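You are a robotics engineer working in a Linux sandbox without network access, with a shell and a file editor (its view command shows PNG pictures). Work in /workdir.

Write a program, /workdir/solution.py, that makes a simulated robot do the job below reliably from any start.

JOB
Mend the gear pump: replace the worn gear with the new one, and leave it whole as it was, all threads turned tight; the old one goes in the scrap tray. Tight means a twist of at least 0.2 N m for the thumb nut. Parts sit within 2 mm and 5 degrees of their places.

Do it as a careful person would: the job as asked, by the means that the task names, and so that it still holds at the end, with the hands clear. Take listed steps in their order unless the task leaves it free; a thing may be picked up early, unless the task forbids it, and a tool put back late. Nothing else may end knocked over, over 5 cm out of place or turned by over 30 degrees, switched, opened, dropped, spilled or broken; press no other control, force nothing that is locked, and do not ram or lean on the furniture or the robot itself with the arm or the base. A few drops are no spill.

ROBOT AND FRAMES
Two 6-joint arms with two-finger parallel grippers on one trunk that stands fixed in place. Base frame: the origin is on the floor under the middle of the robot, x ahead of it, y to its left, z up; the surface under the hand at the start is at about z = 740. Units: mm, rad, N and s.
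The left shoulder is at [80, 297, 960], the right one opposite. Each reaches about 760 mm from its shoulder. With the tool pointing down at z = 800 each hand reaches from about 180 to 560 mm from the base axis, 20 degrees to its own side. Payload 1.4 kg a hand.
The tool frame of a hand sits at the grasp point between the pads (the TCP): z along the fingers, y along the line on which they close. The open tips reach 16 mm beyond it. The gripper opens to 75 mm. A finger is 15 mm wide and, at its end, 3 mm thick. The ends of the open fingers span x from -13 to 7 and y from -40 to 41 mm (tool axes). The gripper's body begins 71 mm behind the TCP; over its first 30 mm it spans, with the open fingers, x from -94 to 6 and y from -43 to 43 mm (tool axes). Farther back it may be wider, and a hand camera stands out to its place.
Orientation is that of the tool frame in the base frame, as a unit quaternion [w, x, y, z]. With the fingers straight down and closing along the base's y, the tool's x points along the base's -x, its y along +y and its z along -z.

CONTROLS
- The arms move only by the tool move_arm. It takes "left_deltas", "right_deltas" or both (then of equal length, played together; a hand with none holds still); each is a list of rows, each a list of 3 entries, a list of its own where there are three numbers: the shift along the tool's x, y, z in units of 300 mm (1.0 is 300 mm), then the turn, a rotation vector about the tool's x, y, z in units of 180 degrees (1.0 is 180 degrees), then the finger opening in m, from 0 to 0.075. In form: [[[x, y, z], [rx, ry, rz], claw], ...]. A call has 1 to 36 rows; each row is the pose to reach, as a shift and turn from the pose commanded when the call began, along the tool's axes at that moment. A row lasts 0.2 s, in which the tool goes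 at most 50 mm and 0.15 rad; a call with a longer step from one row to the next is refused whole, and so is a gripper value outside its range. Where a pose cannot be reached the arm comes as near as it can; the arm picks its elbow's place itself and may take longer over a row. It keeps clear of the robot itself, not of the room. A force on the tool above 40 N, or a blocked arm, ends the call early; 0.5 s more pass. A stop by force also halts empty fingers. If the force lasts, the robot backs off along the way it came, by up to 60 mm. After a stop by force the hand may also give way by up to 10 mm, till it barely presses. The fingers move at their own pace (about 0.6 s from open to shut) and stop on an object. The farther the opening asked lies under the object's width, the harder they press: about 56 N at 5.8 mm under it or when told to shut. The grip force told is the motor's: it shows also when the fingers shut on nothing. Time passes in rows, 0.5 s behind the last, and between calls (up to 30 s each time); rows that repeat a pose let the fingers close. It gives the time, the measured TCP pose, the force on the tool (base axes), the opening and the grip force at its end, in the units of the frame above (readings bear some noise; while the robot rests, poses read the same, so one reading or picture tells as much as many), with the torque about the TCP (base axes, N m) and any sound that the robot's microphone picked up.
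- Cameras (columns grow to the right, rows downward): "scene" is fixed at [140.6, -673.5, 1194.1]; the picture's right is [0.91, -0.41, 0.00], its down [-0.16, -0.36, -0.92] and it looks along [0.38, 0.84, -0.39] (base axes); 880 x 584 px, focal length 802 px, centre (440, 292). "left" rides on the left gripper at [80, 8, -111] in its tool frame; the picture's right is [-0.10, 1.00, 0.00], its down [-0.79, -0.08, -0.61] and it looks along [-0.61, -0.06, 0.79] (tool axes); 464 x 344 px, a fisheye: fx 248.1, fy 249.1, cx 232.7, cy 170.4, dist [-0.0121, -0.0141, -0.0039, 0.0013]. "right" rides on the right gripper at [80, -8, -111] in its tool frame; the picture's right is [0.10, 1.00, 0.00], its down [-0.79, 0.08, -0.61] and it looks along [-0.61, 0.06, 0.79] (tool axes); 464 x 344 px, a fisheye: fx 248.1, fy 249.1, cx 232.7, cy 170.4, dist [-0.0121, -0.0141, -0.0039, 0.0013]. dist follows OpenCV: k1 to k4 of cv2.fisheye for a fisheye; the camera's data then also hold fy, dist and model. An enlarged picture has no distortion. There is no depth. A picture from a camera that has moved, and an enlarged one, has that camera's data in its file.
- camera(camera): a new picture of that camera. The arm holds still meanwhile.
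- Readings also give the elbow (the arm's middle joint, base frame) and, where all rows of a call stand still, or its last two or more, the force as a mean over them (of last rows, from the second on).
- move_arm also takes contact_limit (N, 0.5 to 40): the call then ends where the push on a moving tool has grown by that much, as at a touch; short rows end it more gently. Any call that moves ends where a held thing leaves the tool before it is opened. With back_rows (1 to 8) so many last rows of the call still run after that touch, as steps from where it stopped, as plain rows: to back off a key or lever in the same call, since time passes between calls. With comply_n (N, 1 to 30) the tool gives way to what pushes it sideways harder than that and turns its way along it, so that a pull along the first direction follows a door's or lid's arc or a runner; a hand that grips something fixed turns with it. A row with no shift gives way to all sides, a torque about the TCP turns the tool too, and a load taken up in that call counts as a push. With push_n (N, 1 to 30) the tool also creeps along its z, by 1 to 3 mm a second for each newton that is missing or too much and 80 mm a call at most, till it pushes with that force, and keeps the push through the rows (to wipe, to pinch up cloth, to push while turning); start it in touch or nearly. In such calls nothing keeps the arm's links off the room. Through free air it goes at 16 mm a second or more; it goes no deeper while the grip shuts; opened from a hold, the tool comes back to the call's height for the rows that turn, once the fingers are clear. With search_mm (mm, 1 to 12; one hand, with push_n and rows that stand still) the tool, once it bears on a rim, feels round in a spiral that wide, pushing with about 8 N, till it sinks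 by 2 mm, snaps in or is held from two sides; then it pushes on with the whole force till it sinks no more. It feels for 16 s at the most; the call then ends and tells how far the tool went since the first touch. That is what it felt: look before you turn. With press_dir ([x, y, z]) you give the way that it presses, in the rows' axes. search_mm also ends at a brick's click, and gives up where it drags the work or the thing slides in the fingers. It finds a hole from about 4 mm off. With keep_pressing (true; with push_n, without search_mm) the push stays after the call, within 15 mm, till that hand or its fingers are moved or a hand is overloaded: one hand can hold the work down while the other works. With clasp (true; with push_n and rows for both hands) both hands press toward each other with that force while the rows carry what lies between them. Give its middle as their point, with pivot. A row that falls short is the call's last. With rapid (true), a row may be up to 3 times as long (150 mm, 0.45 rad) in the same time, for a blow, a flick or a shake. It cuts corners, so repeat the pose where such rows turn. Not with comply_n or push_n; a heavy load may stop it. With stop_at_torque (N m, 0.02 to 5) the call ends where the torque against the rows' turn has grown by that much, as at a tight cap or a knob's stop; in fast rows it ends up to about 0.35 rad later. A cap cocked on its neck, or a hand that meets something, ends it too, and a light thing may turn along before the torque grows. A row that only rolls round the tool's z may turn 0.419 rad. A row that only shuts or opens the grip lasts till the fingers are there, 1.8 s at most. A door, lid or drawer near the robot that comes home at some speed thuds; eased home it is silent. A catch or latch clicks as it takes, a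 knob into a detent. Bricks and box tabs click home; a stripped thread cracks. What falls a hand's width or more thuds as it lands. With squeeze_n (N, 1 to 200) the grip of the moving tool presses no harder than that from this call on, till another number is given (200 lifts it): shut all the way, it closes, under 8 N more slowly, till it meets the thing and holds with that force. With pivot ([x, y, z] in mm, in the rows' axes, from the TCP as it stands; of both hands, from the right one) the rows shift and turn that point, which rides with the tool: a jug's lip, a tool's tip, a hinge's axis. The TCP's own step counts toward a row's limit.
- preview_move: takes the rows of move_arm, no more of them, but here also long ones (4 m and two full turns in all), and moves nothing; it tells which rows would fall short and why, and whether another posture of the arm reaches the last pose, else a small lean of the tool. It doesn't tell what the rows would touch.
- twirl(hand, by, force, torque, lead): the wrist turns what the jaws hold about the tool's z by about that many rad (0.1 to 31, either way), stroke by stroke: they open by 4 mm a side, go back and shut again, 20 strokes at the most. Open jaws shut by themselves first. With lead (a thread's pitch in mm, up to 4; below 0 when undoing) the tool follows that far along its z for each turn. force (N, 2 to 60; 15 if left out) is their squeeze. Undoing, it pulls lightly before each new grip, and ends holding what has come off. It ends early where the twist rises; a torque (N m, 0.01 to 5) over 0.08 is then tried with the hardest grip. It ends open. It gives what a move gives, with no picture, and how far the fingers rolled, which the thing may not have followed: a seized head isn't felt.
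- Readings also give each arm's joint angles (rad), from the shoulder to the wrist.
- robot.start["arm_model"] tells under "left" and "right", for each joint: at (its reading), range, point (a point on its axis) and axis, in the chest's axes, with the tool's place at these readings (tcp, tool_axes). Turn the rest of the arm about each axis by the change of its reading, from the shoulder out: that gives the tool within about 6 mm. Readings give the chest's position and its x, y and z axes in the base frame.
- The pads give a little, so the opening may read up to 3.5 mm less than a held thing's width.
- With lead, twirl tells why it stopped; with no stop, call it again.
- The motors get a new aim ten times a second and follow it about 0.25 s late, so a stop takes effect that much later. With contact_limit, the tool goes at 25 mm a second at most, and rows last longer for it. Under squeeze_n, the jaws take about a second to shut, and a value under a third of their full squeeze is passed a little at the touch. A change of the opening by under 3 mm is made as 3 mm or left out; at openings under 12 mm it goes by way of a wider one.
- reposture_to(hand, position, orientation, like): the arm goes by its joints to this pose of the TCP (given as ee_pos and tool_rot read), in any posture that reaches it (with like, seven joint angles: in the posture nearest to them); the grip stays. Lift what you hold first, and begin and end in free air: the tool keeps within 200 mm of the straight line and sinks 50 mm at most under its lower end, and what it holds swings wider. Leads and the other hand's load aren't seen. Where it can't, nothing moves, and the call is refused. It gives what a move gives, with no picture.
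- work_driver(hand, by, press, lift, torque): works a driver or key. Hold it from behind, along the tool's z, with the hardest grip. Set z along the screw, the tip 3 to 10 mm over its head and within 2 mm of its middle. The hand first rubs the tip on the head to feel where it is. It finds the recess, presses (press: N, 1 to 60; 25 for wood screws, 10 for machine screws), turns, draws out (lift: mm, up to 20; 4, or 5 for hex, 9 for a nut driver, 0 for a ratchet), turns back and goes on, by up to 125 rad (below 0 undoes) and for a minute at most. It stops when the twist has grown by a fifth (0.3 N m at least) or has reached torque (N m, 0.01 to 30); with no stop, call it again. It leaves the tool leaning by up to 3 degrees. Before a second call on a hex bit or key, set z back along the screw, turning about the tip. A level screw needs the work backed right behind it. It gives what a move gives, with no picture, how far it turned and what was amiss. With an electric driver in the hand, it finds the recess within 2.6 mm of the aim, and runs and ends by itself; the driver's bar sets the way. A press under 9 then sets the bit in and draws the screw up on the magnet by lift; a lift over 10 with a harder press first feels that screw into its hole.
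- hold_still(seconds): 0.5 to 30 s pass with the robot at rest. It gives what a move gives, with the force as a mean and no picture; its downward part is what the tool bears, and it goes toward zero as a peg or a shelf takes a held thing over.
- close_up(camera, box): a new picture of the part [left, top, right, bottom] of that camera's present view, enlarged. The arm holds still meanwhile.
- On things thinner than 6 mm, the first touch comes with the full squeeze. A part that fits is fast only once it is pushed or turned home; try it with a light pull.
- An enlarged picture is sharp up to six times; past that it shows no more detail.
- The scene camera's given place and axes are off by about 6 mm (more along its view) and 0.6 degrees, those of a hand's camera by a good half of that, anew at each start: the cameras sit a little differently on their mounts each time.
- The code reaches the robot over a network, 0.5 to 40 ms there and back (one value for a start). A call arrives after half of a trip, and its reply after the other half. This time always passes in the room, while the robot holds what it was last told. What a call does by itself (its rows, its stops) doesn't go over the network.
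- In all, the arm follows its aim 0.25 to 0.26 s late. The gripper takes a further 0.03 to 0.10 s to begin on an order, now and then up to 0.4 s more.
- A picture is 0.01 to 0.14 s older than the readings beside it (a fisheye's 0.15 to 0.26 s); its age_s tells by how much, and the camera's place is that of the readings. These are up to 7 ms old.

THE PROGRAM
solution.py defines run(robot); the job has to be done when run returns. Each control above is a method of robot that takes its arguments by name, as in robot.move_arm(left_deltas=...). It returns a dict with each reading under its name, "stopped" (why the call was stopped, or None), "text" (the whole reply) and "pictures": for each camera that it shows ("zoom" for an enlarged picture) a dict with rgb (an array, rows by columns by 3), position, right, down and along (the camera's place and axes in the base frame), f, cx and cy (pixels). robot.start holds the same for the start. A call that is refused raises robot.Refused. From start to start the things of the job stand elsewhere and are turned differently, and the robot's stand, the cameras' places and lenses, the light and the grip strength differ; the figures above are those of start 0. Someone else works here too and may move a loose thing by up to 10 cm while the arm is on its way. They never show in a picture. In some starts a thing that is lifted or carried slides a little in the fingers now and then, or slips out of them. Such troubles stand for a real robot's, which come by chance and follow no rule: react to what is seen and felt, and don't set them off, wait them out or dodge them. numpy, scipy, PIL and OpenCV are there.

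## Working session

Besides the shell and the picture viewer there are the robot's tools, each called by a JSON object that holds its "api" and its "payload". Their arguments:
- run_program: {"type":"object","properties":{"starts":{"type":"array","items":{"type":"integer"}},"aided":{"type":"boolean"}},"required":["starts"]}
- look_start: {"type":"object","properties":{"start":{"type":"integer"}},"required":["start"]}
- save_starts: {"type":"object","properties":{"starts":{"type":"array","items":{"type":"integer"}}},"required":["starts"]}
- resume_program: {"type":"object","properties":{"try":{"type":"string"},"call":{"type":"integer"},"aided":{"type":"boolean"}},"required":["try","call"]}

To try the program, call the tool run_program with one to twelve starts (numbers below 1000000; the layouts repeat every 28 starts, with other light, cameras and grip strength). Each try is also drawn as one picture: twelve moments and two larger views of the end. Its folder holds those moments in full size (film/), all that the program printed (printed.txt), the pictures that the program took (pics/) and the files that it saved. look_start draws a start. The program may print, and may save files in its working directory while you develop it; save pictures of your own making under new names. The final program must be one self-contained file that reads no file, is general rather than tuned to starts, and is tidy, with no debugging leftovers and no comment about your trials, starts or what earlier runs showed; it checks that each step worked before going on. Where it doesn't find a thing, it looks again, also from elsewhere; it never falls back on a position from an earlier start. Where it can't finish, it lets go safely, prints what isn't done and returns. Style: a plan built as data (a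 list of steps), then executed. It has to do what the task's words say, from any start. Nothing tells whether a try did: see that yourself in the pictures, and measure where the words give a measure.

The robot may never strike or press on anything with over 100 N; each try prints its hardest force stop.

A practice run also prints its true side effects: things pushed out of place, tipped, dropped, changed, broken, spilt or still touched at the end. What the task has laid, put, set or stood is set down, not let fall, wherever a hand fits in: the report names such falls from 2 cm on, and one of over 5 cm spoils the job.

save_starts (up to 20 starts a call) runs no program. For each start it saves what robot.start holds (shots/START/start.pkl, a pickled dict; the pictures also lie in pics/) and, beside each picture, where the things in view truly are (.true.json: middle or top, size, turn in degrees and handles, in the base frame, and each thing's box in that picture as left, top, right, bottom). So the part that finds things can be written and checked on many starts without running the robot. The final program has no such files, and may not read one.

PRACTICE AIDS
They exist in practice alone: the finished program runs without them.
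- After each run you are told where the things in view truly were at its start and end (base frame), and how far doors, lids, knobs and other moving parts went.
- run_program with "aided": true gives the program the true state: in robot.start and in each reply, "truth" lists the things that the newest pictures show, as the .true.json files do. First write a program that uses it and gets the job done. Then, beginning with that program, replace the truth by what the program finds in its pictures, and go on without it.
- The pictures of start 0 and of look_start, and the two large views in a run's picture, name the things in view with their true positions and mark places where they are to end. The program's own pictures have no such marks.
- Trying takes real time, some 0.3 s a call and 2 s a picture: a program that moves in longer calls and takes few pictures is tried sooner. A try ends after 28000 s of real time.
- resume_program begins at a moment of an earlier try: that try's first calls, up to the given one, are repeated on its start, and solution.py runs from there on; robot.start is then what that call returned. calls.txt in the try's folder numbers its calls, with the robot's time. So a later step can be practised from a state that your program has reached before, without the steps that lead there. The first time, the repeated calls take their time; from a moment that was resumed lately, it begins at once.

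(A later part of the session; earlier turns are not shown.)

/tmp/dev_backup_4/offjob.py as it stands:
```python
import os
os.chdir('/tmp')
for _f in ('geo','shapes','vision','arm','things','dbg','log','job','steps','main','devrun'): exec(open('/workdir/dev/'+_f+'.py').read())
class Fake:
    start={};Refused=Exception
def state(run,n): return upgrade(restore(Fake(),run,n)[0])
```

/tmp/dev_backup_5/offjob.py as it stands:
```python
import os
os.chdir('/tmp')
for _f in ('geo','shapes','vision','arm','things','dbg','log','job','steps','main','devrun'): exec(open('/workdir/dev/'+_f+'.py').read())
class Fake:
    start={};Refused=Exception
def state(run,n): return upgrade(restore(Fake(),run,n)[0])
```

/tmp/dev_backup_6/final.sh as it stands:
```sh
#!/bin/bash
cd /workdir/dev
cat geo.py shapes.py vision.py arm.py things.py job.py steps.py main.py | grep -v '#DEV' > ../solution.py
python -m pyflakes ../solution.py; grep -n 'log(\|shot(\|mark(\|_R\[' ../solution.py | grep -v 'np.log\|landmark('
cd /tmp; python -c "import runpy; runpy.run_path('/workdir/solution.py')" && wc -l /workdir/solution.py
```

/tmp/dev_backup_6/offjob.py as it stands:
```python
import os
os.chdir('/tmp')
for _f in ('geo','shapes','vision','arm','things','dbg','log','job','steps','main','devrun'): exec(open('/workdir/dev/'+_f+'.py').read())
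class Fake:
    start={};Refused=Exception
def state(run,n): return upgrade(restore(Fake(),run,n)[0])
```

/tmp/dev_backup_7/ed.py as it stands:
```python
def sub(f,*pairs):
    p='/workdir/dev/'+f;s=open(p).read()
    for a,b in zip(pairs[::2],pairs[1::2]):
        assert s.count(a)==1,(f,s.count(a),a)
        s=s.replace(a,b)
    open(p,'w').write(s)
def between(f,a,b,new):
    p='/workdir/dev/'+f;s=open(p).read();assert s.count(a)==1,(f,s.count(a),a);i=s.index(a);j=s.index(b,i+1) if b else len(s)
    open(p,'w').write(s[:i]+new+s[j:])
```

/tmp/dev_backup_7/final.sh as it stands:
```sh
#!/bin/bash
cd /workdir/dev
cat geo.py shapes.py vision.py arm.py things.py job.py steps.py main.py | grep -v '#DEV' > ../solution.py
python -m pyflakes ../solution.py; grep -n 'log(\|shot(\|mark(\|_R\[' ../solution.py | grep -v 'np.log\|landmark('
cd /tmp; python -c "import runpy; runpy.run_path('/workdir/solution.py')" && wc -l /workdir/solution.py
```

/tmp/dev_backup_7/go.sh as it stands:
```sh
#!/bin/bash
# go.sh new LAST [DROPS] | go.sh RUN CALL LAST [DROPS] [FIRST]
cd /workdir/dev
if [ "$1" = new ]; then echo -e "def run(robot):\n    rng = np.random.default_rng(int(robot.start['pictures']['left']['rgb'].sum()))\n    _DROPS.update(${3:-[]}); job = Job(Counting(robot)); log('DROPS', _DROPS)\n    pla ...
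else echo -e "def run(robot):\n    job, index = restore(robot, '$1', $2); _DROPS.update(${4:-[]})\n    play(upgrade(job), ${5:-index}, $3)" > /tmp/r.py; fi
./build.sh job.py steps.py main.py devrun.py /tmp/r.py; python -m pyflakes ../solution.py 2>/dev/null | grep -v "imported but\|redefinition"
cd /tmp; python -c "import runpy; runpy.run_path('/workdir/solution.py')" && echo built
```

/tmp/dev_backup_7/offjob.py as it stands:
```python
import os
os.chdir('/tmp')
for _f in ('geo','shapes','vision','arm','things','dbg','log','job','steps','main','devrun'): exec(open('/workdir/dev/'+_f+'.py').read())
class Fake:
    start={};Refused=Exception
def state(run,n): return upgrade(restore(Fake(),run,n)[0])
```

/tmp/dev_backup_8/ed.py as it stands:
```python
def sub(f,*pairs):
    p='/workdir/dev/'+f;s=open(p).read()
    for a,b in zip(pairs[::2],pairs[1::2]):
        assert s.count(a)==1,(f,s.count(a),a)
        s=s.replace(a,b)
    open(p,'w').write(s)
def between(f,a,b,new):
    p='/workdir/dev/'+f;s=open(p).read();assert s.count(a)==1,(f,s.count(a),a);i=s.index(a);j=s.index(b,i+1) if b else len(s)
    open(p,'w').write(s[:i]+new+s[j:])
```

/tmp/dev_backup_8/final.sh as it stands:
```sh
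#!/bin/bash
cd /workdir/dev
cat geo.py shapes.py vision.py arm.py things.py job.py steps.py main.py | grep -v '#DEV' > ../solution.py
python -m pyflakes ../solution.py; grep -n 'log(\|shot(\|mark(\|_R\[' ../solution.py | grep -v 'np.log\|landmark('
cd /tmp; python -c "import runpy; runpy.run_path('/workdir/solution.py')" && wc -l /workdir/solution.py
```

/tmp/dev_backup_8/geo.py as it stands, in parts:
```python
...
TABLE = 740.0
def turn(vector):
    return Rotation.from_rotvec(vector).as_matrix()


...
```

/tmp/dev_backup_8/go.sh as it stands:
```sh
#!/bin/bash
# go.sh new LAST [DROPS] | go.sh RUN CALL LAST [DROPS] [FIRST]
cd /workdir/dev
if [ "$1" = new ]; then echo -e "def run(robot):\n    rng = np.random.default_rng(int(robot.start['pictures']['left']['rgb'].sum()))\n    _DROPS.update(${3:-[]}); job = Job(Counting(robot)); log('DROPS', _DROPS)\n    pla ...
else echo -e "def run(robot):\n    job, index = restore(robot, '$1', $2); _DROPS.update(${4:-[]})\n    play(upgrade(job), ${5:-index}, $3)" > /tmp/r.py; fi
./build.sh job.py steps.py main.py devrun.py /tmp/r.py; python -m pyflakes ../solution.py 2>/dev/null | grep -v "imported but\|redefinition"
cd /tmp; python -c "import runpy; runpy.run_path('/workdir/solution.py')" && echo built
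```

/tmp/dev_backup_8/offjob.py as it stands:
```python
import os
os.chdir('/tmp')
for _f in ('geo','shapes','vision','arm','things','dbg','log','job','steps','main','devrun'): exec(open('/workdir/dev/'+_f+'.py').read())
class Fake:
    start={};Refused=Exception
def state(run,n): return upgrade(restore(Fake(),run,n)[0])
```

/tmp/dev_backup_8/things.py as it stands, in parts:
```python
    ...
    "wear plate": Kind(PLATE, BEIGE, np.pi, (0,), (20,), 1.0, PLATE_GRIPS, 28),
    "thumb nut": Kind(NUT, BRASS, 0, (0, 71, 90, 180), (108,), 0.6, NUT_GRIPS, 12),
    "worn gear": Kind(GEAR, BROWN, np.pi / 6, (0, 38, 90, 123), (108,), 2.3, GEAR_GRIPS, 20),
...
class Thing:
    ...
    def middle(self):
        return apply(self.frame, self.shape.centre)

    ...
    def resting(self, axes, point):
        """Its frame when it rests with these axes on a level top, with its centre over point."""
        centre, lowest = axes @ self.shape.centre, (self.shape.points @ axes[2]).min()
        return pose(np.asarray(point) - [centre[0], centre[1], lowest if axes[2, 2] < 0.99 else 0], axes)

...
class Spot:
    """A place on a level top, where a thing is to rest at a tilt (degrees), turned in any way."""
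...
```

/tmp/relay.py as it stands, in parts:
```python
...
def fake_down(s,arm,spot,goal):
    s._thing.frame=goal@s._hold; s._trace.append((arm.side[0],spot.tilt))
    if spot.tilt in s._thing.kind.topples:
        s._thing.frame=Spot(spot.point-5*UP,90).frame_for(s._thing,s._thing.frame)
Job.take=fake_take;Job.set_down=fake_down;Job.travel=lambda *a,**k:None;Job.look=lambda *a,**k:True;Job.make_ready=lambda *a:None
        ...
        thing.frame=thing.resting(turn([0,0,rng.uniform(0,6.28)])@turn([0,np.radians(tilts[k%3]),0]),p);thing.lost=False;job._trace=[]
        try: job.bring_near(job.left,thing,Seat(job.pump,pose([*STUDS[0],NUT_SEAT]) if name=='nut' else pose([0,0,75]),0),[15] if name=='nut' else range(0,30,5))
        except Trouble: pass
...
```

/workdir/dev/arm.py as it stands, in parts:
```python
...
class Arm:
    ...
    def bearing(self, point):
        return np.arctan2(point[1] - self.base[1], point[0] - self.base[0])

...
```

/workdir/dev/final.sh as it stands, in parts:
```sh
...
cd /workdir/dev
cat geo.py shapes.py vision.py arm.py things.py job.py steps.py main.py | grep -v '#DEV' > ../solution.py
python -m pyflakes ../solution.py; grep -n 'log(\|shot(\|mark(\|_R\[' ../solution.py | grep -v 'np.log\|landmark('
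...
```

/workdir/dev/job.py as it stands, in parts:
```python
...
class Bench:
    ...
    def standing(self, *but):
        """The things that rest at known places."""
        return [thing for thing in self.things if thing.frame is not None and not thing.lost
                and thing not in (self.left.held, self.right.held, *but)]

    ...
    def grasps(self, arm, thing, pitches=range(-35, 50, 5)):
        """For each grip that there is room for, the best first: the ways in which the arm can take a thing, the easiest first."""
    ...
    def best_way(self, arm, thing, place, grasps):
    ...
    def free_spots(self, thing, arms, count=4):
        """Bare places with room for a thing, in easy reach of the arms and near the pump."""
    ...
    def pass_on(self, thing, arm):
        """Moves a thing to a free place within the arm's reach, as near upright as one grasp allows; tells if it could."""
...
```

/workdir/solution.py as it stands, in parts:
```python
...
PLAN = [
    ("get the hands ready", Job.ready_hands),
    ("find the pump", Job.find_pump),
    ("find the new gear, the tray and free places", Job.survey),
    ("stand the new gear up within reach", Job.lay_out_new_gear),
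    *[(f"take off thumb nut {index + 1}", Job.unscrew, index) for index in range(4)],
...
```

```bash
cd /workdir/dev; cat > /tmp/relay2.py <<'E'
src=open('/tmp/relay.py').read().split('rng=np')[0];exec(src)
rng=np.random.default_rng(1)
job=state('056_start181',955);thing=job.nuts[0]
p=job.pump.frame[:3,3]+[rng.uniform(-150,-70),rng.uniform(100,300)*rng.choice([-1,1]),0];p[2]=TABLE
thing.frame=thing.resting(turn([0,0,rng.uniform(0,6.28)])@turn([0,np.radians(71),0]),p);thing.lost=False;job._trace=[]
arm=job.left
print([ (t.name,t.middle.round()) for t in job.standing()])
for k in range(3):
    job.pass_on(thing,arm);print(job._trace,thing.middle.round(),'axis',thing.frame[:3,2].round(2),'bearing',np.degrees(arm.bearing(thing.middle)).round())
    spots=job.free_spots(thing,{arm});print(spots)
    for g in itertools.islice(job.grasps(arm,thing),2):
        print(g[0].grip,[(round(np.degrees(w.yaw)),round(np.degrees(w.pitch)),round(w.cost,1)) for w in sorted(g,key=lambda w:(w.yaw,w.pitch))])
        print([round(job.best_way(arm,thing,Spot(s,0),g).cost,1) for s in spots],[round(job.best_way(arm,thing,Spot(s,71),g).cost,1) for s in spots])
E
python /tmp/relay2.py
```

```text
[('pump', array([538., 224., 770.])), ('gear holder', array([404.,  29., 750.])), ('scrap tray', array([ 640., -149.,  760.])), ('new gear', array([537., 206., 775.])), ('worn gear', array([ 642., -148.,  767.])), ('sound gear', array([538., 242., 775.])), ('wear plate', array([538., 224., 786.])), ('cover', array([538., 224., 798.])), ('thumb nut', array([428., -66., 753.])), ('thumb nut', array([488., 440., 758.])), ('thumb nut', array([420., 296., 758.])), ('thumb nut', array([516., 376., 758.]))]
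[('l', 71)] [428. 412. 753.] axis [ 0.42 -0.85  0.33] bearing 17.0
[array([452., 368., 740.]), array([428., 412., 740.]), array([440., 484., 740.]), array([400., 368., 740.])]
Grip(tilts=(0, 135), height=19.5, width=25, below=8, endwise=False, aside=0, slant=0, play=20, roll=0) [(-64, -20, np.float64(1.7)), (-64, -15, np.float64(1.4)), (-64, -10, np.float64(1.2)), (-64, -5, np.float64(1.1)), (-64, 0, np.float64(1.0)), (-64, 5, np.float64(0.9)), (-64, 10, np.float64(0.9)), (-64, 15, np.float64(0.9)), (-64, 20, np.float64(1.0)), (-64, 25, np.float64(1.1)), (-64, 30, np.float64(1.3)), (-64, 35, np.float64(1.6)), (-64, 40, np.float64(1.8)), (-64, 45, np.float64(2.8)), (116, -35, np.float64(3.7)), (116, -30, np.float64(2.6)), (116, -25, np.float64(2.2)), (116, -20, np.float64(1.9)), (116, -15, np.float64(1.7)), (116, -10, np.float64(1.5)), (116, -5, np.float64(1.4)), (116, 0, np.float64(1.3)), (116, 5, np.float64(1.2)), (116, 10, np.float64(1.3)), (116, 15, np.float64(1.3)), (116, 20, np.float64(1.5)), (116, 25, np.float64(1.7))]
[inf, inf, inf, inf] [np.float64(1.9), np.float64(1.9), np.float64(1.9), np.float64(1.9)]
Grip(tilts=(0, 135), height=19.5, width=25, below=8, endwise=False, aside=0, slant=0, play=9, roll=0) [(-64, -20, np.float64(1.9)), (-64, -15, np.float64(1.7)), (-64, -10, np.float64(1.5)), (-64, -5, np.float64(1.3)), (-64, 0, np.float64(1.2)), (-64, 5, np.float64(1.1)), (-64, 10, np.float64(1.1)), (-64, 15, np.float64(1.2)), (-64, 20, np.float64(1.2)), (-64, 25, np.float64(1.4)), (-64, 30, np.float64(1.5)), (-64, 35, np.float64(1.7)), (-64, 40, np.float64(2.0)), (-64, 45, np.float64(2.8)), (116, -35, np.float64(3.7)), (116, -30, np.float64(2.8)), (116, -25, np.float64(2.5)), (116, -20, np.float64(2.2)), (116, -15, np.float64(2.0)), (116, -10, np.float64(1.8)),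 (116, -5, np.float64(1.6)), (116, 0, np.float64(1.5)), (116, 5, np.float64(1.5)), (116, 10, np.float64(1.5)), (116, 15, np.float64(1.6)), (116, 20, np.float64(1.7)), (116, 25, np.float64(2.0))]
[inf, inf, inf, inf] [np.float64(2.1), np.float64(2.1), np.float64(2.1), np.float64(2.1)]
[('l', 71), ('l', 71)] [428. 412. 753.] axis [ 0.42 -0.85  0.33] bearing 17.0
[array([452., 368., 740.]), array([428., 412., 740.]), array([440., 484., 740.]), array([400., 368., 740.])]
Grip(tilts=(0, 135), height=19.5, width=25, below=8, endwise=False, aside=0, slant=0, play=20, roll=0) [(-64, -20, np.float64(1.7)), (-64, -15, np.float64(1.4)), (-64, -10, np.float64(1.2)), (-64, -5, np.float64(1.1)), (-64, 0, np.float64(1.0)), (-64, 5, np.float64(0.9)), (-64, 10, np.float64(0.9)), (-64, 15, np.float64(0.9)), (-64, 20, np.float64(1.0)), (-64, 25, np.float64(1.1)), (-64, 30, np.float64(1.3)), (-64, 35, np.float64(1.6)), (-64, 40, np.float64(1.8)), (-64, 45, np.float64(2.8)), (116, -35, np.float64(3.7)), (116, -30, np.float64(2.6)), (116, -25, np.float64(2.2)), (116, -20, np.float64(1.9)), (116, -15, np.float64(1.7)), (116, -10, np.float64(1.5)), (116, -5, np.float64(1.4)), (116, 0, np.float64(1.3)), (116, 5, np.float64(1.2)), (116, 10, np.float64(1.3)), (116, 15, np.float64(1.3)), (116, 20, np.float64(1.5)), (116, 25, np.float64(1.7))]
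[inf, inf, inf, inf] [np.float64(1.9), np.float64(1.9), np.float64(1.9), np.float64(1.9)]
Grip(tilts=(0, 135), height=19.5, width=25, below=8, endwise=False, aside=0, slant=0, play=9, roll=0) [(-64, -20, np.float64(1.9)), (-64, -15, np.float64(1.7)), (-64, -10, np.float64(1.5)), (-64, -5, np.float64(1.3)), (-64, 0, np.float64(1.2)), (-64, 5, np.float64(1.1)), (-64, 10, np.float64(1.1)), (-64, 15, np.float64(1.2)), (-64, 20, np.float64(1.2)), (-64, 25, np.float64(1.4)), (-64, 30, np.float64(1.5)), (-64, 35, np.float64(1.7)), (-64, 40, np.float64(2.0)), (-64, 45, np.float64(2.8)), (116, -35, np.float64(3.7)), (116, -30, np.float64(2.8)), (116, -25, np.float64(2.5)), (116, -20, np.float64(2.2)), (116, -15, np.float64(2.0)), (116, -10, np.float64(1.8)), (116, -5, np.float64(1.6)), (116, 0, np.float64(1.5)), (116, 5, np.float64(1.5)), (116, 10, np.float64(1.5)), (116, 15, np.float64(1.6)), (116, 20, np.float64(1.7)), (116, 25, np.float64(2.0))]
[inf, inf, inf, inf] [np.float64(2.1), np.float64(2.1), np.float64(2.1), np.float64(2.1)]
[('l', 71), ('l', 71), ('l', 71)] [428. 412. 753.] axis [ 0.42 -0.85  0.33] bearing 17.0
[array([452., 368., 740.]), array([428., 412., 740.]), array([440., 484., 740.]), array([400., 368., 740.])]
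Grip(tilts=(0, 135), height=19.5, width=25, below=8, endwise=False, aside=0, slant=0, play=20, roll=0) [(-64, -20, np.float64(1.7)), (-64, -15, np.float64(1.4)), (-64, -10, np.float64(1.2)), (-64, -5, np.float64(1.1)), (-64, 0, np.float64(1.0)), (-64, 5, np.float64(0.9)), (-64, 10, np.float64(0.9)), (-64, 15, np.float64(0.9)), (-64, 20, np.float64(1.0)), (-64, 25, np.float64(1.1)), (-64, 30, np.float64(1.3)), (-64, 35, np.float64(1.6)), (-64, 40, np.float64(1.8)), (-64, 45, np.float64(2.8)), (116, -35, np.float64(3.7)), (116, -30, np.float64(2.6)), (116, -25, np.float64(2.2)), (116, -20, np.float64(1.9)), (116, -15, np.float64(1.7)), (116, -10, np.float64(1.5)), (116, -5, np.float64(1.4)), (116, 0, np.float64(1.3)), (116, 5, np.float64(1.2)), (116, 10, np.float64(1.3)), (116, 15, np.float64(1.3)), (116, 20, np.float64(1.5)), (116, 25, np.float64(1.7))]
[inf, inf, inf, inf] [np.float64(1.9), np.float64(1.9), np.float64(1.9), np.float64(1.9)]
Grip(tilts=(0, 135), height=19.5, width=25, below=8, endwise=False, aside=0, slant=0, play=9, roll=0) [(-64, -20, np.float64(1.9)), (-64, -15, np.float64(1.7)), (-64, -10, np.float64(1.5)), (-64, -5, np.float64(1.3)), (-64, 0, np.float64(1.2)), (-64, 5, np.float64(1.1)), (-64, 10, np.float64(1.1)), (-64, 15, np.float64(1.2)), (-64, 20, np.float64(1.2)), (-64, 25, np.float64(1.4)), (-64, 30, np.float64(1.5)), (-64, 35, np.float64(1.7)), (-64, 40, np.float64(2.0)), (-64, 45, np.float64(2.8)), (116, -35, np.float64(3.7)), (116, -30, np.float64(2.8)), (116, -25, np.float64(2.5)), (116, -20, np.float64(2.2)), (116, -15, np.float64(2.0)), (116, -10, np.float64(1.8)), (116, -5, np.float64(1.6)), (116, 0, np.float64(1.5)), (116, 5, np.float64(1.5)), (116, 10, np.float64(1.5)), (116, 15, np.float64(1.6)), (116, 20, np.float64(1.7)), (116, 25,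 np.float64(2.0))]
[inf, inf, inf, inf] [np.float64(2.1), np.float64(2.1), np.float64(2.1), np.float64(2.1)]
```

```bash
cd /workdir/dev; python - <<'E'
exec(open('ed.py').read())
sub('things.py','(0, 71, 90, 180), (108,), 0.6','(0, 71, 90, 180), (14, 108), 0.6')
E
sed -i "s/s._thing.frame=Spot(spot.point-5\*UP,90)/s._thing.frame=Spot(spot.point-5*UP,90 if spot.tilt>60 else 0)/; s/for name,tilts in .*/for name,tilts in (('nut',(71,90,180)),):/; s/rng.uniform(100,300)\*rng.choice(\[-1,1\])/rng.uniform(100,300)/; s/\[15\] if name/[15,20,25] if name/" /tmp/relay.py
export OMP_NUM_THREADS=1; timeout 300 python /tmp/relay.py 056_start181 955; ./go.sh 056_start181 955 17
```

```text
nut 71 [428. 514. 740.] 5 l14
nut 90 [463. 387. 740.] 12 l14
nut 180 [454. 406. 740.] 114 l108 l71 l14
nut 71 [390. 475. 740.] 120 l0
nut 90 [414. 482. 740.] 131 l14
nut 180 [424. 351. 740.] 237 l108 l71 l14
nut 71 [404. 377. 740.] 246 l0
nut 90 [410. 421. 740.] 258 l71 l0
built
```

{"api": "resume_program", "payload": {"try": "056_start181", "call": 955}}

```text
start 181: the program ran to its end; ended at 1904 s after 125 calls; force stops 0; side effects: none; picture: runs/060_start181/film.png
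truly, at the start (base frame, mm): new gear middle [423.0, 179.0, 759.0], turned 15.0 degrees; beige wear plate middle [538.0, 230.0, 786.0], turned -90.0 degrees; pump cover middle [538.0, 230.0, 801.0], turned -90.0 degrees; thumb nut middle [511.0, 276.0, 810.0], turned -90.0 degrees; thumb nut middle [565.0, 276.0, 810.0], turned -90.0 degrees; thumb nut middle [511.0, 184.0, 810.0], turned -90.0 degrees; thumb nut middle [565.0, 184.0, 810.0], turned -90.0 degrees; scrap top [638.0, -150.0, 744.0], turned -90.0 degrees; gear holder middle [406.0, 27.0, 749.0], turned -98.0 degrees
truly, at the end (base frame, mm): new gear middle [538.0, 212.0, 778.0], turned 16.0 degrees; beige wear plate middle [538.0, 229.0, 786.0], turned -90.0 degrees; pump cover middle [538.0, 229.0, 801.0], turned -90.0 degrees; thumb nut middle [491.0, 435.0, 752.0], turned -145.0 degrees; thumb nut middle [565.0, 276.0, 810.0], turned 119.0 degrees; thumb nut middle [423.0, 293.0, 752.0], turned -147.0 degrees; thumb nut middle [517.0, 372.0, 752.0], turned -80.0 degrees; worn gear middle [638.0, -150.0, 772.0], turned -119.0 degrees; scrap top [638.0, -150.0, 744.0], turned -90.0 degrees; leaflet middle [743.0, 265.0, 873.0], turned -91.0 degrees; gear holder middle [406.0, 27.0, 749.0], turned -98.0 degrees; green lead middle [459.0, -488.0, 743.0]; green plug middle [577.0, -462.0, 747.0], turned -90.0 degrees; green plug middle [577.0, -514.0, 747.0], turned -90.0 degrees; yellow plug middle [574.0, -566.0, 747.0], turned -90.0 degrees; scrap tray middle [638.0, -150.0, 754.0], turned -90.0 degrees
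```

```bash
cd /workdir/runs/060_start181; cat log.txt | cut -c1-160 | grep -v 'closed on\|settle\|stroke\|colour'
```

```text
MARK call 955 t 0 next step 16
STEP 16 screw on thumb nut 1 call 955 t 0
  direct thumb nut cost inf [0. 0.]
  relay thumb nut by left to [440. 484. 745.] 14 cost 3.17 [ 30.25 -10.  ] (19.5, 25, 8, False, 0, 0, 20, 0) goal pitch 47.0
  look thumb nut True 0.73 160/160 at [426.53 472.73 752.9 ] tilt 68 yaw 61
  look thumb nut True 0.71 159/159 at [427.48 470.98 753.77] tilt 66 yaw 62
  lifted [-1.  -0.6  9.5 -0.3  0.8  0. ] [-0.3  0.  -2.1]
  held thumb nut 0.80 123 moved [-0.9  0.1  1.5  0.1 -2.  -0.4] tilt 12.9 w 24.1
  down [-0.8 -1.  -2.2 -0.1  0.2 -0.2] [1.3 1.  3.4]
  look thumb nut True 0.78 132/132 at [437.93 479.5  741.52] tilt 0 yaw 1
  direct thumb nut cost 0.98 [15.01 15.  ]
  look thumb nut True 0.83 136/136 at [437.58 478.09 741.68] tilt 0 yaw 1
  look thumb nut True 0.80 145/144 at [437.29 478.27 742.  ] tilt 1 yaw 1
  lifted [-2.3 -1.1  9.9 -0.3  0.3 -0. ] [ 1.   0.3 -1.2]
  sight 0.60 472 corr [ 0.3 -0.4  0.8 -0.2 -0.2  0. ]
  held thumb nut 0.79 116 moved [-0.4 -0.1  0.9  0.4 -0.3 -0.4] tilt 1.2 w 25.0
  line up [ -3.4  -1.6 -28.4   0.2   1.1   0. ]
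  sight 0.63 503 corr [-0.1 -0.4  0.1 -0.3 -0.1  0.1]
  held thumb nut 0.80 116 moved [ 0.1 -0.1 -0.2  0.2 -0.1  0. ] tilt 0.7 w 25.0
  line up [ -1.3   0.3 -17.7   0.3   0.5   0. ]
  sight 0.62 498 corr [ 0.3 -0.  -0.1 -0.1 -0.1 -0. ]
  held thumb nut 0.80 116 moved [ 0.2  0.1 -0.3 -0.1 -0.   0.2] tilt 0.2 w 25.0
  line up [ -0.4   0.2 -16.1   0.2   0.2  -0. ]
  slide stalls 0 push 0.0 height 12.5 [-0.5 -0.1 -1.5 -0.1  0.1  0.2] [-1.1  0.1 -1.7]
  slide stalls 0 push 0.0 height 11.6 [-0.2 -0.6  1.  -0.1 -0.  -0.2] [3.6 0.1 0.5]
  slide stalls 0 push 0.0 height 11.5 [-0.  -0.8  1.9 -0.1 -0.  -0.2] [ 1.2  0.  -0.3]
  slide stalls 1 push 0.5 height 7.9 [-0.3 -0.9 -1.6 -0.   0.   0. ] [ 0.9  0.  -0.5]
  slide stalls 1 push 0.2 height 7.7 [-0.2 -0.6  1.7 -0.   0.  -0.2] [-2.8 -0.2 -0.3]
  slide stalls 2 push 0.7 height 7.3 [-0.3  1.   1.4 -0.1  0.3  0. ] [-14.2   0.2  -1. ]
  pull rose 1.2
   STOP left stopped in row 20 (left hand): the torque grew by the amount asked; the commanded pose is now the measured one
MARK call 1080 t 1903.6 next step 17
```

```bash
cd /workdir/dev; mkdir -p /tmp/dev_backup_9; cp *.py *.sh /tmp/dev_backup_9; ./final.sh 2>&1 | tail -5; cat geo.py shapes.py | grep -v '#DEV'
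```

```text
python3.13: No module named pyflakes
2118 /workdir/solution.py
import contextlib
import copy
import functools
import itertools
from collections import namedtuple

import cv2
import numpy as np
from scipy import ndimage
from scipy.spatial.transform import Rotation

UP = np.array([0.0, 0.0, 1.0])
TABLE = 740.0


def turn(vector):
    return Rotation.from_rotvec(vector).as_matrix()


def turn_vector(matrix):
    return Rotation.from_matrix(matrix).as_rotvec()


def pose(position=(0, 0, 0), axes=None):
    result = np.eye(4)
    result[:3, 3] = position
    if axes is not None:
        result[:3, :3] = axes
    return result


def upright(position, yaw=0.0):
    return pose(position, turn([0, 0, yaw]))


def inverse(frame):
    return pose(-frame[:3, :3].T @ frame[:3, 3], frame[:3, :3].T)


def apply(frame, points):
    return np.asarray(points, float) @ frame[:3, :3].T + frame[:3, 3]


def shifted(frame, shift):
    return pose(frame[:3, 3] + shift, frame[:3, :3])


def raised(frame, rise):
    return shifted(frame, rise * UP)


def cross(a, b):
    return np.array([a[1] * b[2] - a[2] * b[1], a[2] * b[0] - a[0] * b[2], a[0] * b[1] - a[1] * b[0]])


def unit(vector):
    vector = np.asarray(vector, float)
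    return vector / (np.linalg.norm(vector, axis=-1, keepdims=True) + 1e-12)


def yaw_of(frame):
    return np.arctan2(frame[1, 0] - frame[0, 1], frame[0, 0] + frame[1, 1])


def tilt_of(frame):
    return np.degrees(np.arccos(np.clip(frame[2, 2], -1, 1)))


def wrap(angle, period=2 * np.pi):
    return (angle + period / 2) % period - period / 2


# ---------------------------------------------------------------- shapes

def arc(x, y, radius, start=0, end=360):
    angles = np.radians(np.linspace(start, end, max(4, int(abs(end - start) / 10)), endpoint=end - start != 360))
    return np.c_[x + radius * np.cos(angles), y + radius * np.sin(angles)]


def mirrored(quarter):
    half = np.vstack([quarter, (quarter * [-1, 1])[::-1]])
    return np.vstack([half, -half])


def rounded_box(half_x, half_y, radius):
    return mirrored(arc(half_x - radius, half_y - radius, radius, 0, 90))


class Shape:
    """A rigid thing: the edges that a picture shows of it, and the room that it fills."""

    def __init__(self, low, high, centre):
        self.box = np.array([low, high], float)
        self.low = self.box[0] - 1
        self.grid = np.zeros(np.ceil(np.array(high) - self.low + 2).astype(int)[::-1], np.uint8)
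        self.centre = np.array(centre, float)
        self.radius = np.linalg.norm(np.maximum(np.array(high) - self.centre, self.centre - low))
        self.points, self.tangents, self.rods = np.zeros((0, 3)), np.zeros((0, 3)), []
        self.field = None

    def line(self, corners, spacing=2.0):
        corners = np.asarray(corners, float)
        steps = np.diff(corners, axis=0)
        run = np.r_[0, np.cumsum(np.linalg.norm(steps, axis=1))]
        count = max(2, int(run[-1] / spacing))
        at = (np.arange(count) + 0.5) * run[-1] / count
        self.points = np.vstack([self.points, np.stack([np.interp(at, run, c) for c in corners.T], 1)])
        self.tangents = np.vstack([self.tangents, unit(steps[np.searchsorted(run, at) - 1])])

    def ring(self, outline, z, spacing=2.0):
        closed = np.vstack([outline, outline[:1]])
        self.line(np.c_[closed, np.full(len(closed), z)], spacing)

    def fill(self, outline, z0, z1, value=1):
        layer = np.zeros(self.grid.shape[1:], np.uint8)
        cv2.fillPoly(layer, [np.round((outline - self.low[:2]) * 16).astype(np.int32)], 1, shift=4)
        if value:
            layer = cv2.erode(layer, cv2.getStructuringElement(cv2.MORPH_CROSS, (3, 3)))
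        margin = 0.9 if value else -0.9
        heights = self.low[2] + np.arange(len(self.grid))
        for k in np.flatnonzero((heights >= z0 + margin - 1) & (heights <= z1 - margin)):
            self.grid[k][layer > 0] = value

    def rod(self, x, y, radius, z0, z1):
        self.fill(arc(x, y, radius), z0, z1)
        self.rods.append((x, y, radius, z0, z1))

    def edges(self, eye):
        """Points and tangents of the edges, with the outlines of round parts as seen from eye."""
        points, tangents = [self.points], [self.tangents]
        for x, y, radius, z0, z1 in self.rods:
            heights = np.arange(z0 + 1, z1 - 0.5, 1.2)
            away = np.hypot(eye[0] - x, eye[1] - y)
            if away > 2 * radius:
                for side in (-1, 1):
                    angle = np.arctan2(eye[1] - y, eye[0] - x) + side * np.arccos(radius / away)
                    points.append([[x + radius * np.cos(angle), y + radius * np.sin(angle), z] for z in heights])
                    tangents.append(np.tile(UP, (len(heights), 1)))
        return np.vstack(points), np.vstack(tangents)

    def distance(self, points):
        """About how far the points lie from the shape; -1 for those inside it."""
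        if self.field is None:
            self.field = ndimage.distance_transform_edt(self.grid == 0).astype(np.float32) - 1
        cell = np.clip(np.rint(points - self.low), 0, np.array(self.grid.shape[::-1]) - 1).astype(np.int32)
        within, beyond = self.field[cell[:, 2], cell[:, 1], cell[:, 0]], np.linalg.norm(points - self.low - cell, axis=1)
        return np.where((within < 0) & (beyond < 1), -1, np.hypot(within, beyond))

    def contains(self, points):
        cell = np.rint(points - self.low).astype(np.int32)
        inside = np.all((cell >= 0) & (cell < self.grid.shape[::-1]), axis=-1)
        cell = cell[inside]
        inside[inside] = self.grid[cell[:, 2], cell[:, 1], cell[:, 0]] > 0
        return inside

    def hides(self, points, eye):
        """Which of the points (in this shape's frame) it hides from the eye."""
        way = unit(eye - points)
        nearest = np.sum((self.centre - points) * way, 1)
        chord = self.radius ** 2 - np.sum((points + way * nearest[:, None] - self.centre) ** 2, 1)
        half = np.sqrt(np.maximum(chord, 0))
        near = (chord > 0) & (nearest + half > 1.5)
        hidden = np.zeros(len(points), bool)
        if near.any():
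            first = np.maximum(nearest - half, 1.5)[near]
            depths = first[:, None] + np.arange(0, min(2 * self.radius, 130), 1.5)
            hidden[near] = self.contains(points[near, None] + depths[..., None] * way[near, None]).any(1)
        return hidden


STUDS = [(-27, -46), (27, -46), (27, 46), (-27, 46)]
BORES = [(0, -18), (0, 18)]
GEAR_SEAT, PLATE_SEAT, COVER_SEAT, NUT_SEAT = 11, 42, 50, 58
OUTLINE = mirrored(np.vstack([[[28.0, 28.5]], arc(27, 46, 9.5, -28, 118), [[10.3, 46.1]]]))
TOOTH = [(13.8, -2.1), (16, -2.35), (18, -1.95), (20.9, -0.6), (20.9, 0.6), (18, 1.95), (16, 2.35), (13.8, 2.1)]
TEETH = np.vstack([np.array(TOOTH) @ turn([0, 0, k * np.pi / 6])[:2, :2].T for k in range(12)])


def make_housing():
    shape = Shape((-55, -80, 0), (55, 80, 72), (0, 0, 30))
    base = rounded_box(54.7, 79.7, 2)
    shape.fill(base, 0, 6)
    shape.ring(base, 5.6, 3)
    for x in (-44, 44):
        for y in (-69, 69):
            shape.ring(arc(x, y, 5.2), 8, 2)
    shape.fill(OUTLINE, 6, 42)
    shape.ring(OUTLINE, 41.7, 3)
    for x, y in STUDS:
        shape.rod(x, y, 3, 42, 69.5)
        shape.ring(arc(x, y, 2), 70, 1)
    for x, y in BORES:
        shape.fill(arc(x, y, 22), 22, 42, 0)
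        pocket = arc(x, y, 22.1, -54.5, 234.5) if y > 0 else arc(x, y, 22.1, 125.5, 414.5)
        shape.line(np.c_[pocket, np.full(len(pocket), 41.9)], 2.5)
    for z in np.arange(10, 34):
        for side in (-1, 1):
            shape.fill(rounded_box(12, np.sqrt(13 ** 2 - (z - 21.5) ** 2), 1) + [40 * side, 0], z, z + 1.8)
    return shape


def make_plate():
    shape = Shape((-37, -56, 0), (37, 56, 8), (0, 0, 4))
    shape.fill(OUTLINE, 0, 8)
    shape.ring(OUTLINE, 7.7, 2.5)
    shape.ring(OUTLINE, 0.3, 3)
    for (x, y), radius in [(stud, 3.7) for stud in STUDS] + [(bore, 6.4) for bore in BORES]:
        shape.fill(arc(x, y, radius), 0, 8, 0)
        shape.ring(arc(x, y, radius), 7.8, 1.2)
    return shape


def make_cover():
    shape = Shape((-37, -56, 0), (37, 56, 22), (0, 0, 8))
    boss = rounded_box(12.6, 30.6, 12.6)
    shape.fill(OUTLINE, 0, 8)
    shape.fill(boss, 8, 22)
    shape.ring(OUTLINE, 7.7, 2.5)
    shape.ring(OUTLINE, 0.3, 3)
    shape.ring(boss, 21.7, 2)
    shape.ring(rounded_box(13, 31, 13), 8.1, 2)
    for x, y in STUDS:
        shape.fill(arc(x, y, 3.7), 0, 8, 0)
        shape.ring(arc(x, y, 3.9), 7.8, 1.2)
    for x, y in BORES:
        shape.fill(arc(x, y, 6.2), 0, 16, 0)
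        shape.ring(arc(x, y, 6.3), 0.2, 1.2)
    return shape


def make_nut():
    shape = Shape((-13, -13, 0), (13, 13, 24), (0, 0, 18))
    shape.rod(0, 0, 7.5, 0, 15)
    shape.rod(0, 0, 12.7, 15, 24)
    shape.ring(arc(0, 0, 12.5), 23.8, 1.5)
    shape.ring(arc(0, 0, 3.4), 24, 1.0)
    shape.ring(arc(0, 0, 12.7), 15.2, 1.5)
    shape.ring(arc(0, 0, 7.4), 0.3, 1.0)
    return shape


def make_gear():
    shape = Shape((-22, -22, 0), (22, 22, 55), (0, 0, 24))
    shape.fill(TEETH, 11, 31)
    shape.rod(0, 0, 6, 0, 11)
    shape.rod(0, 0, 6, 31, 54)
    for z in (11.1, 30.9):
        shape.ring(TEETH, z, 1.8)
    for z, radius in ((0.5, 5.6), (11, 6), (31, 6), (54.6, 5.6)):
        shape.ring(arc(0, 0, radius), z, 1.2)
    for x, y in arc(0, 0, 20.9)[::3]:
        shape.line([[x, y, 12], [x, y, 30]], 3)
    return shape


def make_tray():
    shape = Shape((-66, -51, 0), (66, 51, 28), (0, 0, 20))
    outer, inner = rounded_box(64.7, 49.7, 12), rounded_box(62.2, 47.2, 9.5)
    shape.fill(outer, 0, 28)
    shape.fill(inner, 4, 28, 0)
    for outline, z in ((outer, 27.6), (inner, 27.6), (outer, 0.8)):
        shape.ring(outline, z, 3)
    return shape


def make_holder():
    shape = Shape((-96, -26, 0), (96, 26, 18), (0, 0, 12))
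    outline = rounded_box(94.8, 24.8, 4)
    shape.fill(outline, 0, 18)
    for z in (0.4, 17.7):
        shape.ring(outline, z, 3)
    for x in (-70, 0, 70):
        shape.ring(arc(x, 0, 7), 18, 2)
    return shape


HOUSING, PLATE, COVER, NUT = make_housing(), make_plate(), make_cover(), make_nut()
GEAR, TRAY, HOLDER = make_gear(), make_tray(), make_holder()


def make_finger(side):
    """The room that a finger fills, in tool axes, with its pad on y = 0."""
    shape = Shape((-95, -27, -72), (9, 27, 18), (-15, 0, -20))
    for z in np.arange(-72, 17):
        back = np.interp(z, [-52, -28, -4, 7, 16], [-94, -40, -21.5, -13.5, -5.5])
        outer = np.interp(z, [-54, -31, -11.6, 16], [24, 15.8, 7.7, 3]) + 1.5
        shape.fill(np.array([[8.3, -1.5], [8.3, outer], [back, outer], [back, -1.5]]) * [1, side], z, z + 1.8)
    return shape


def make_open_tips():
    """The outline of the wide open fingers as the hand's own camera sees it."""
    shape = Shape((-1, -1, 9), (1, 1, 11), (0, 0, 10))
    for side in (-1, 1):
        for corners, spacing in [([[6.5, 15.8, -31], [6.5, 7.7, -11.6], [6.5, 5.9, -1.3], [6.5, 2.95, 14.8]], 1.2),
                                 ([[6.5, 2.9, 15.1], [6.5, 2.3, 15.9], [6.5, 1.5, 15.9], [6.5, 0, 15]], 0.4),
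                                 ([[6.5, 0, 15], [-4, 0, 15.1], [-12, 0, 7.1], [-20, 0, -4]], 1.5)]:
            shape.line((np.array(corners) + [0, 37.5, 0]) * [1, side, 1], spacing)
    return shape


FINGERS, OPEN_TIPS = {side: make_finger(side) for side in (-1, 1)}, make_open_tips()


def fingers(width):
    return [(FINGERS[side], pose([0, side * width / 2, 0])) for side in (-1, 1)]


def box_points(low, high, counts):
    return np.stack(np.meshgrid(*[np.linspace(*ends) for ends in zip(low, high, counts)]), -1).reshape(-1, 3)


PORT_CAPS = [box_points((47 * side, -13, 8), (53 * side, 13, 35), (2, 2, 2)) for side in (-1, 1)]


@functools.lru_cache(64)
def hand_points(opening):
    """Points on the outside of the hand, in tool axes; those of its body and camera lie a little beyond it."""
    points = [box_points((-98, -52, -100), (12, 52, -50), (6, 6, 2)), box_points((55, -32, -140), (106, 32, -88), (3, 4, 3)),
              box_points((-88, -48, -220), (0, 48, -130), (3, 3, 3))]
    for z in (16, 11.5, 7, 1.5, -4, -10, -16, -22, -28, -40, -52):
        back = np.interp(z, [-52, -28, -4, 7, 16], [-90, -38, -20, -12, -4])
        outer = np.interp(z, [-52, -28, -16, -4, 16], [24, 15, 10, 6.5, 3])
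        finger = box_points((back, opening / 2, z), (6.5, opening / 2 + outer, z), (int(3 - back / 10), 2, 1))
        points += [finger, finger * [1, -1, 1]]
    return np.vstack(points)
```

```bash
cd /workdir/dev; cat vision.py | grep -v '#DEV'; cat > /tmp/lint.py <<'E'
import ast,builtins,symtable,re
src=open('/workdir/solution.py').read();tree=ast.parse(src)
top=symtable.symtable(src,'s','exec');defined={s.get_name() for s in top.get_symbols() if s.is_assigned() or s.is_imported() or s.is_namespace()}
def walk(t):
    for s in t.get_symbols():
        if s.is_referenced() and s.is_global() and s.get_name() not in defined and not hasattr(builtins,s.get_name()): print('UNDEFINED',s.get_name(),t.get_name())
        if t.get_type()=='function' and s.is_local() and not s.is_referenced() and not s.is_parameter() and s.get_name()!='_' and not any(s.get_name() in c.get_identifiers() for c in t.get_children()): print('unused local',s.get_name(),t.get_name())
        if t.get_type()=='function' and s.is_parameter() and not s.is_referenced() and s.get_name() not in('self','.0') and not any(s.get_name() in c.get_identifiers() for c in t.get_children()): print('unused param',s.get_name(),t.get_name())
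    for c in t.get_children(): walk(c)
walk(top)
for n in defined|{n.name for n in ast.walk(tree) if isinstance(n,ast.FunctionDef)}|{n.attr for n in ast.walk(tree) if isinstance(n,ast.Attribute) and isinstance(n.ctx,ast.Store)}:
    if len(re.findall(r'\b'+n+r'\b',src))<2 and n not in('run',): print('unused',n)
print('longest line',max(map(len,src.split('\n'))))
E
python /tmp/lint.py
```

```text
# ---------------------------------------------------------------- pictures

class View:
    """A picture with its camera's lens and its place in the room."""

    def __init__(self, picture, place):
        self.rgb, self.place = picture.get("rgb"), place
        self.focal = np.array([picture["f"], picture.get("fy", picture["f"])], float)
        self.middle = np.array([picture["cx"], picture["cy"]], float)
        self.dist = picture.get("dist")
        self.eye = place[:3, 3]
        self.tensors, self.weights = {}, 1.0

    def heeding(self, weights):
        """The same picture, with its edges counting only as much as each pixel's weight."""
        view = copy.copy(self)
        view.tensors, view.weights = {}, weights
        return view

    def seen_from(self, place):
        """The same picture, with the camera's place given in another frame."""
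        view = copy.copy(self)
        view.place, view.eye = place, place[:3, 3]
        return view

    def bend(self, angle):
        return 1 + sum(k * angle ** (2 * n + 2) for n, k in enumerate(self.dist))

    def project(self, points):
        local = (np.asarray(points, float) - self.eye) @ self.place[:3, :3]
        if self.dist is None:
            return local[..., :2] / np.maximum(local[..., 2:], 1) * self.focal + self.middle
        off = np.linalg.norm(local[..., :2], axis=-1, keepdims=True) + 1e-9
        angle = np.minimum(np.arctan2(off, local[..., 2:]), 1.5)
        return local[..., :2] / off * angle * self.bend(angle) * self.focal + self.middle

    def rays(self, pixels):
        flat = (np.asarray(pixels, float) - self.middle) / self.focal
        if self.dist is None:
            local = np.concatenate([flat, np.ones_like(flat[..., :1])], -1)
        else:
            angle = off = np.linalg.norm(flat, axis=-1, keepdims=True) + 1e-9
            for _ in range(6):
                angle = off / self.bend(angle)
            local = np.concatenate([flat / off * np.sin(angle), np.cos(angle)], -1)
        return unit(local) @ self.place[:3, :3].T

    def at_height(self, pixels, z):
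        rays = self.rays(pixels)
        return self.eye + rays * (z - self.eye[2]) / np.minimum(rays[..., 2:], -1e-3)

    def shows(self, pixels, margin=3):
        height, width = self.rgb.shape[:2]
        return np.all((pixels > margin) & (pixels < [width - 1 - margin, height - 1 - margin]), -1)

    def scale(self, point):
        """Pixels to the millimetre at a point."""
        return self.focal[0] / np.linalg.norm(point - self.eye)

    def tensor(self, blur):
        if blur not in self.tensors:
            smooth = cv2.GaussianBlur(np.sqrt(self.rgb.astype(np.float32) + 12) * 24, (0, 0), blur)
            smooth += 0.7 * (smooth - smooth.mean(2, keepdims=True))
            gx, gy = (cv2.Sobel(smooth, cv2.CV_32F, *order, ksize=3) * (blur / 8) for order in ((1, 0), (0, 1)))
            self.tensors[blur] = np.dstack([part.mean(2) * self.weights ** 2 for part in (gx * gx - gy * gy, 2 * gx * gy)])
        return self.tensors[blur]

    def edge_strength(self, pixels, normals, blur):
        """How sharply the colour changes along the normals; below zero where it changes more across them."""
        values = sample(self.tensor(blur), pixels)
        nx, ny = normals[..., 0], normals[..., 1]
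        along = values[..., 0] * (nx * nx - ny * ny) + values[..., 1] * 2 * nx * ny
        return np.sign(along) * np.sqrt(np.abs(along))


def sample(image, pixels):
    grid = (np.asarray(pixels) - 0.5).astype(np.float32).reshape(-1, pixels.shape[-2], 2)
    values = cv2.remap(image, grid, None, cv2.INTER_LINEAR)
    return values.reshape(pixels.shape[:-1] + image.shape[2:])


def visible_edges(view, parts, frame, blockers):
    """The edge points of parts (pairs of shape and pose within frame) that the view can see, in that frame."""
    eye = apply(inverse(frame), view.eye)
    points, tangents = [], []
    for shape, place in parts:
        own, along = shape.edges(apply(inverse(place), eye))
        points.append(apply(place, own))
        tangents.append(along @ place[:3, :3].T)
    points, tangents = np.vstack(points), np.vstack(tangents)
    world = apply(frame, points)
    seen = view.shows(view.project(world))
    for shape, place in [(shape, frame @ place) for shape, place in parts] + list(blockers):
        back = inverse(place)
        seen[seen] = ~shape.hides(apply(back, world[seen]), apply(back, view.eye))
    return points[seen], tangents[seen]


def image_edges(view, frame, points, tangents):
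    pixels = view.project(apply(frame, points))
    along = unit(view.project(apply(frame, points + 0.2 * tangents)) - pixels)
    return pixels, along[..., ::-1] * [1, -1]


def nudged(frame, change, centre):
    """The frame shifted by change[:3] and turned by change[3:] about its point centre (room axes)."""
    axes = turn(change[3:]) @ frame[:3, :3]
    return pose(apply(frame, centre) + change[:3] - axes @ centre, axes)


def edge_candidates(view, pixels, normals, reach, blur, keep=5):
    offsets = np.arange(-np.ceil(reach) - 1, np.ceil(reach) + 1.5)
    strength = view.edge_strength(pixels[:, None] + offsets[:, None] * normals[:, None], normals[:, None], blur).clip(0)
    before, here, after = strength[:, :-2], strength[:, 1:-1], strength[:, 2:]
    peak = (here > before) & (here >= after)
    weight = np.where(peak, here ** 2 / (here ** 2 + 3.0 ** 2) * np.minimum(1, 0.6 + here / 40), 0)
    where = offsets[1:-1] + np.where(peak, 0.5 * (after - before) / (2 * here - before - after + 1e-6), 0)
    best = np.argsort(-weight, 1)[:, :keep]
    return np.take_along_axis(where, best, 1), np.take_along_axis(weight, best, 1)


class Fit:
    def __init__(self, frame, score=0.0, count=0, centre=None, information=None):
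        self.frame, self.score, self.count, self.centre, self.information = frame, score, count, centre, information


def align(views, parts, frame, prior, spread, blockers=(), widths=(2.5, 1.2, 0.6, 0.35)):
    """Moves frame till the parts' edges lie on the edges in the views.

    prior is the expected frame and spread its doubt (three shifts in mm, three turns in degrees).
    The score tells which share of the visible edge points found an edge.
    """
    centre = np.mean([apply(place, shape.centre) for shape, place in parts], 0)
    stiffness = np.diag(1 / np.r_[spread[:3], np.radians(spread[3:])] ** 2)
    fit = Fit(frame)
    for stage, width in enumerate(widths):
        if stage % 2 == 0:
            edges = [visible_edges(view, parts, frame, blockers) for view in views]
        slopes, places, weights, blurs = [], [], [], []
        for view, (points, tangents) in zip(views, edges):
            if len(points) < 5:
                continue
            scale = view.scale(apply(frame, centre))
            pixels, normals = image_edges(view, frame, points, tangents)
            moved = [view.project(apply(nudged(frame, step, centre), points)) for step in np.eye(6) * 1e-3]
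            slopes.append(np.sum((np.array(moved) - pixels) * normals, 2).T * 1e3 / scale)
            blur = 1.0 if scale < 4 else 1.6
            where, weight = edge_candidates(view, pixels, normals, max(3 * width * scale, 4), blur)
            places.append(where / scale)
            weights.append(weight)
            blurs.append(np.full((len(points), 1), 0.5 / scale))
        if not slopes:
            return Fit(frame)
        slopes, places, weights, blurs = (np.vstack(item) for item in (slopes, places, weights, blurs))
        drift = np.r_[apply(frame, centre) - apply(prior, centre), turn_vector(frame[:3, :3] @ prior[:3, :3].T)]
        change = np.zeros(6)
        for sigma in width * np.array([1, 1, 0.9, 0.8, 0.7, 0.7]):
            variance = sigma ** 2 + blurs ** 2
            match = weights * np.exp(-(places - (slopes @ change)[:, None]) ** 2 / (2 * variance))
            share = match / (match.sum(1, keepdims=True) + 0.15) / (variance * 6)
            information = slopes.T @ (slopes * share.sum(1, keepdims=True))
            change = np.linalg.solve(information + stiffness, slopes.T @ (share * places).sum(1) - stiffness @ drift)
        frame = nudged(frame, change, centre)
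        near = np.exp(-(places - (slopes @ change)[:, None]) ** 2 / (2 * (0.4 ** 2 + blurs ** 2)))
        fit = Fit(frame, float((weights * near).max(1).mean()), len(slopes), centre, information)
    return fit


def shift_scores(view, parts, frame, shifts, blockers, step, most=160):
    """How well the parts' edges meet the view's at each shift of frame, blurred to suit the step between the shifts."""
    points, tangents = visible_edges(view, parts, frame, blockers)
    if len(points) < 10:
        return np.zeros(len(shifts), np.float32)
    pick = np.linspace(0, len(points) - 1, min(len(points), most)).astype(int)
    _, normals = image_edges(view, frame, points[pick], tangents[pick])
    world = apply(frame, points[pick])
    blur = float(np.clip(np.round(0.6 * step * view.scale(world.mean(0))), 1, 6))
    strength = view.edge_strength(view.project(world + shifts[:, None]), normals, blur)
    return (strength / (np.abs(strength) + 4)).mean(1).astype(np.float32)


def best_shifts(view, parts, frame, reach, blockers=(), step=1.5, most=160):
    """The level shifts of frame, within reach, at which its edges best meet the view's: (score, frame) pairs."""
    line = np.arange(-np.ceil(reach / step), np.ceil(reach / step) + 1) * step
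    shifts = np.stack(np.meshgrid(line, line, [0.0]), -1).reshape(-1, 3)
    scores = shift_scores(view, parts, frame, shifts, blockers, step, most).reshape(len(line), -1)
    peaks = np.flatnonzero((scores >= cv2.dilate(scores, np.ones((5, 5), np.uint8))) & (scores > 0))
    return [(scores.flat[k], shifted(frame, shifts[k])) for k in peaks[np.argsort(-scores.flat[peaks])][:3]]


def search(views, parts, guesses, reach, spread, blockers=(), step=1.5, tries=4, widths=(2.5, 1.2, 0.6, 0.35)):
    """The best fit near any of the guessed frames."""
    starts = [item for guess in guesses for item in best_shifts(views[0], parts, guess, reach, blockers, step)]
    starts.sort(key=lambda item: -item[0])
    fits = [align(views, parts, frame, frame, spread, blockers, widths) for _, frame in starts[:tries]]
    return max(fits, key=lambda fit: fit.score, default=Fit(guesses[0]))


def facing(view, frame):
    """How far the view of a flat thing can be trusted: seen edge on, it fits any straight line."""
    return min(1, 0.4 + 1.2 * abs(unit(view.eye - frame[:3, 3]) @ frame[:3, 2]))
unused local angle edges
unused param width fingers
unused param blockers align
unused param views search
unused param parts search
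unused param reach search
unused param spread search
unused param blockers search
unused param step search
unused param widths search
unused local suited grips
unused param thing frame_for
unused param tool hand_clouds
unused param but standing
unused param points is_open_air
unused local others by_silhouette
unused local tilts by_silhouette
unused param about by_edges
unused param views by_edges
unused local point check_grip
unused local slides check_grip
unused param arm pass_on
unused local tilt pass_on
unused local grasps pass_on
longest line 142
```

```bash
cd /workdir/dev; python - <<'E'
s=open('geo.py').read()
if not s.startswith('"""'):
    open('geo.py','w').write('''"""Mends the gear pump: opens it, swaps the worn gear for the new one, and closes it tight again.

Things are found by fitting their edges to the hand cameras' pictures, and the same fits correct the arms'
readings. The job is the list PLAN at the end. Units are mm, rad and N.
"""

'''+s)
E
./final.sh 2>&1 | tail -1; cp ../solution.py /tmp/final_2.py; grep -n 'DEV\|print(\|open(' ../solution.py
```

```text
2124 /workdir/solution.py
2105:            print(f"While trying to {label}: {trouble}.")
2114:            print(f"While leaving off: {trouble}.")
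2122:            print("Not done:", "; ".join(step[0] for step in PLAN[index:]))
2124:    print("The pump is mended, and the worn gear is in the scrap tray.")
```

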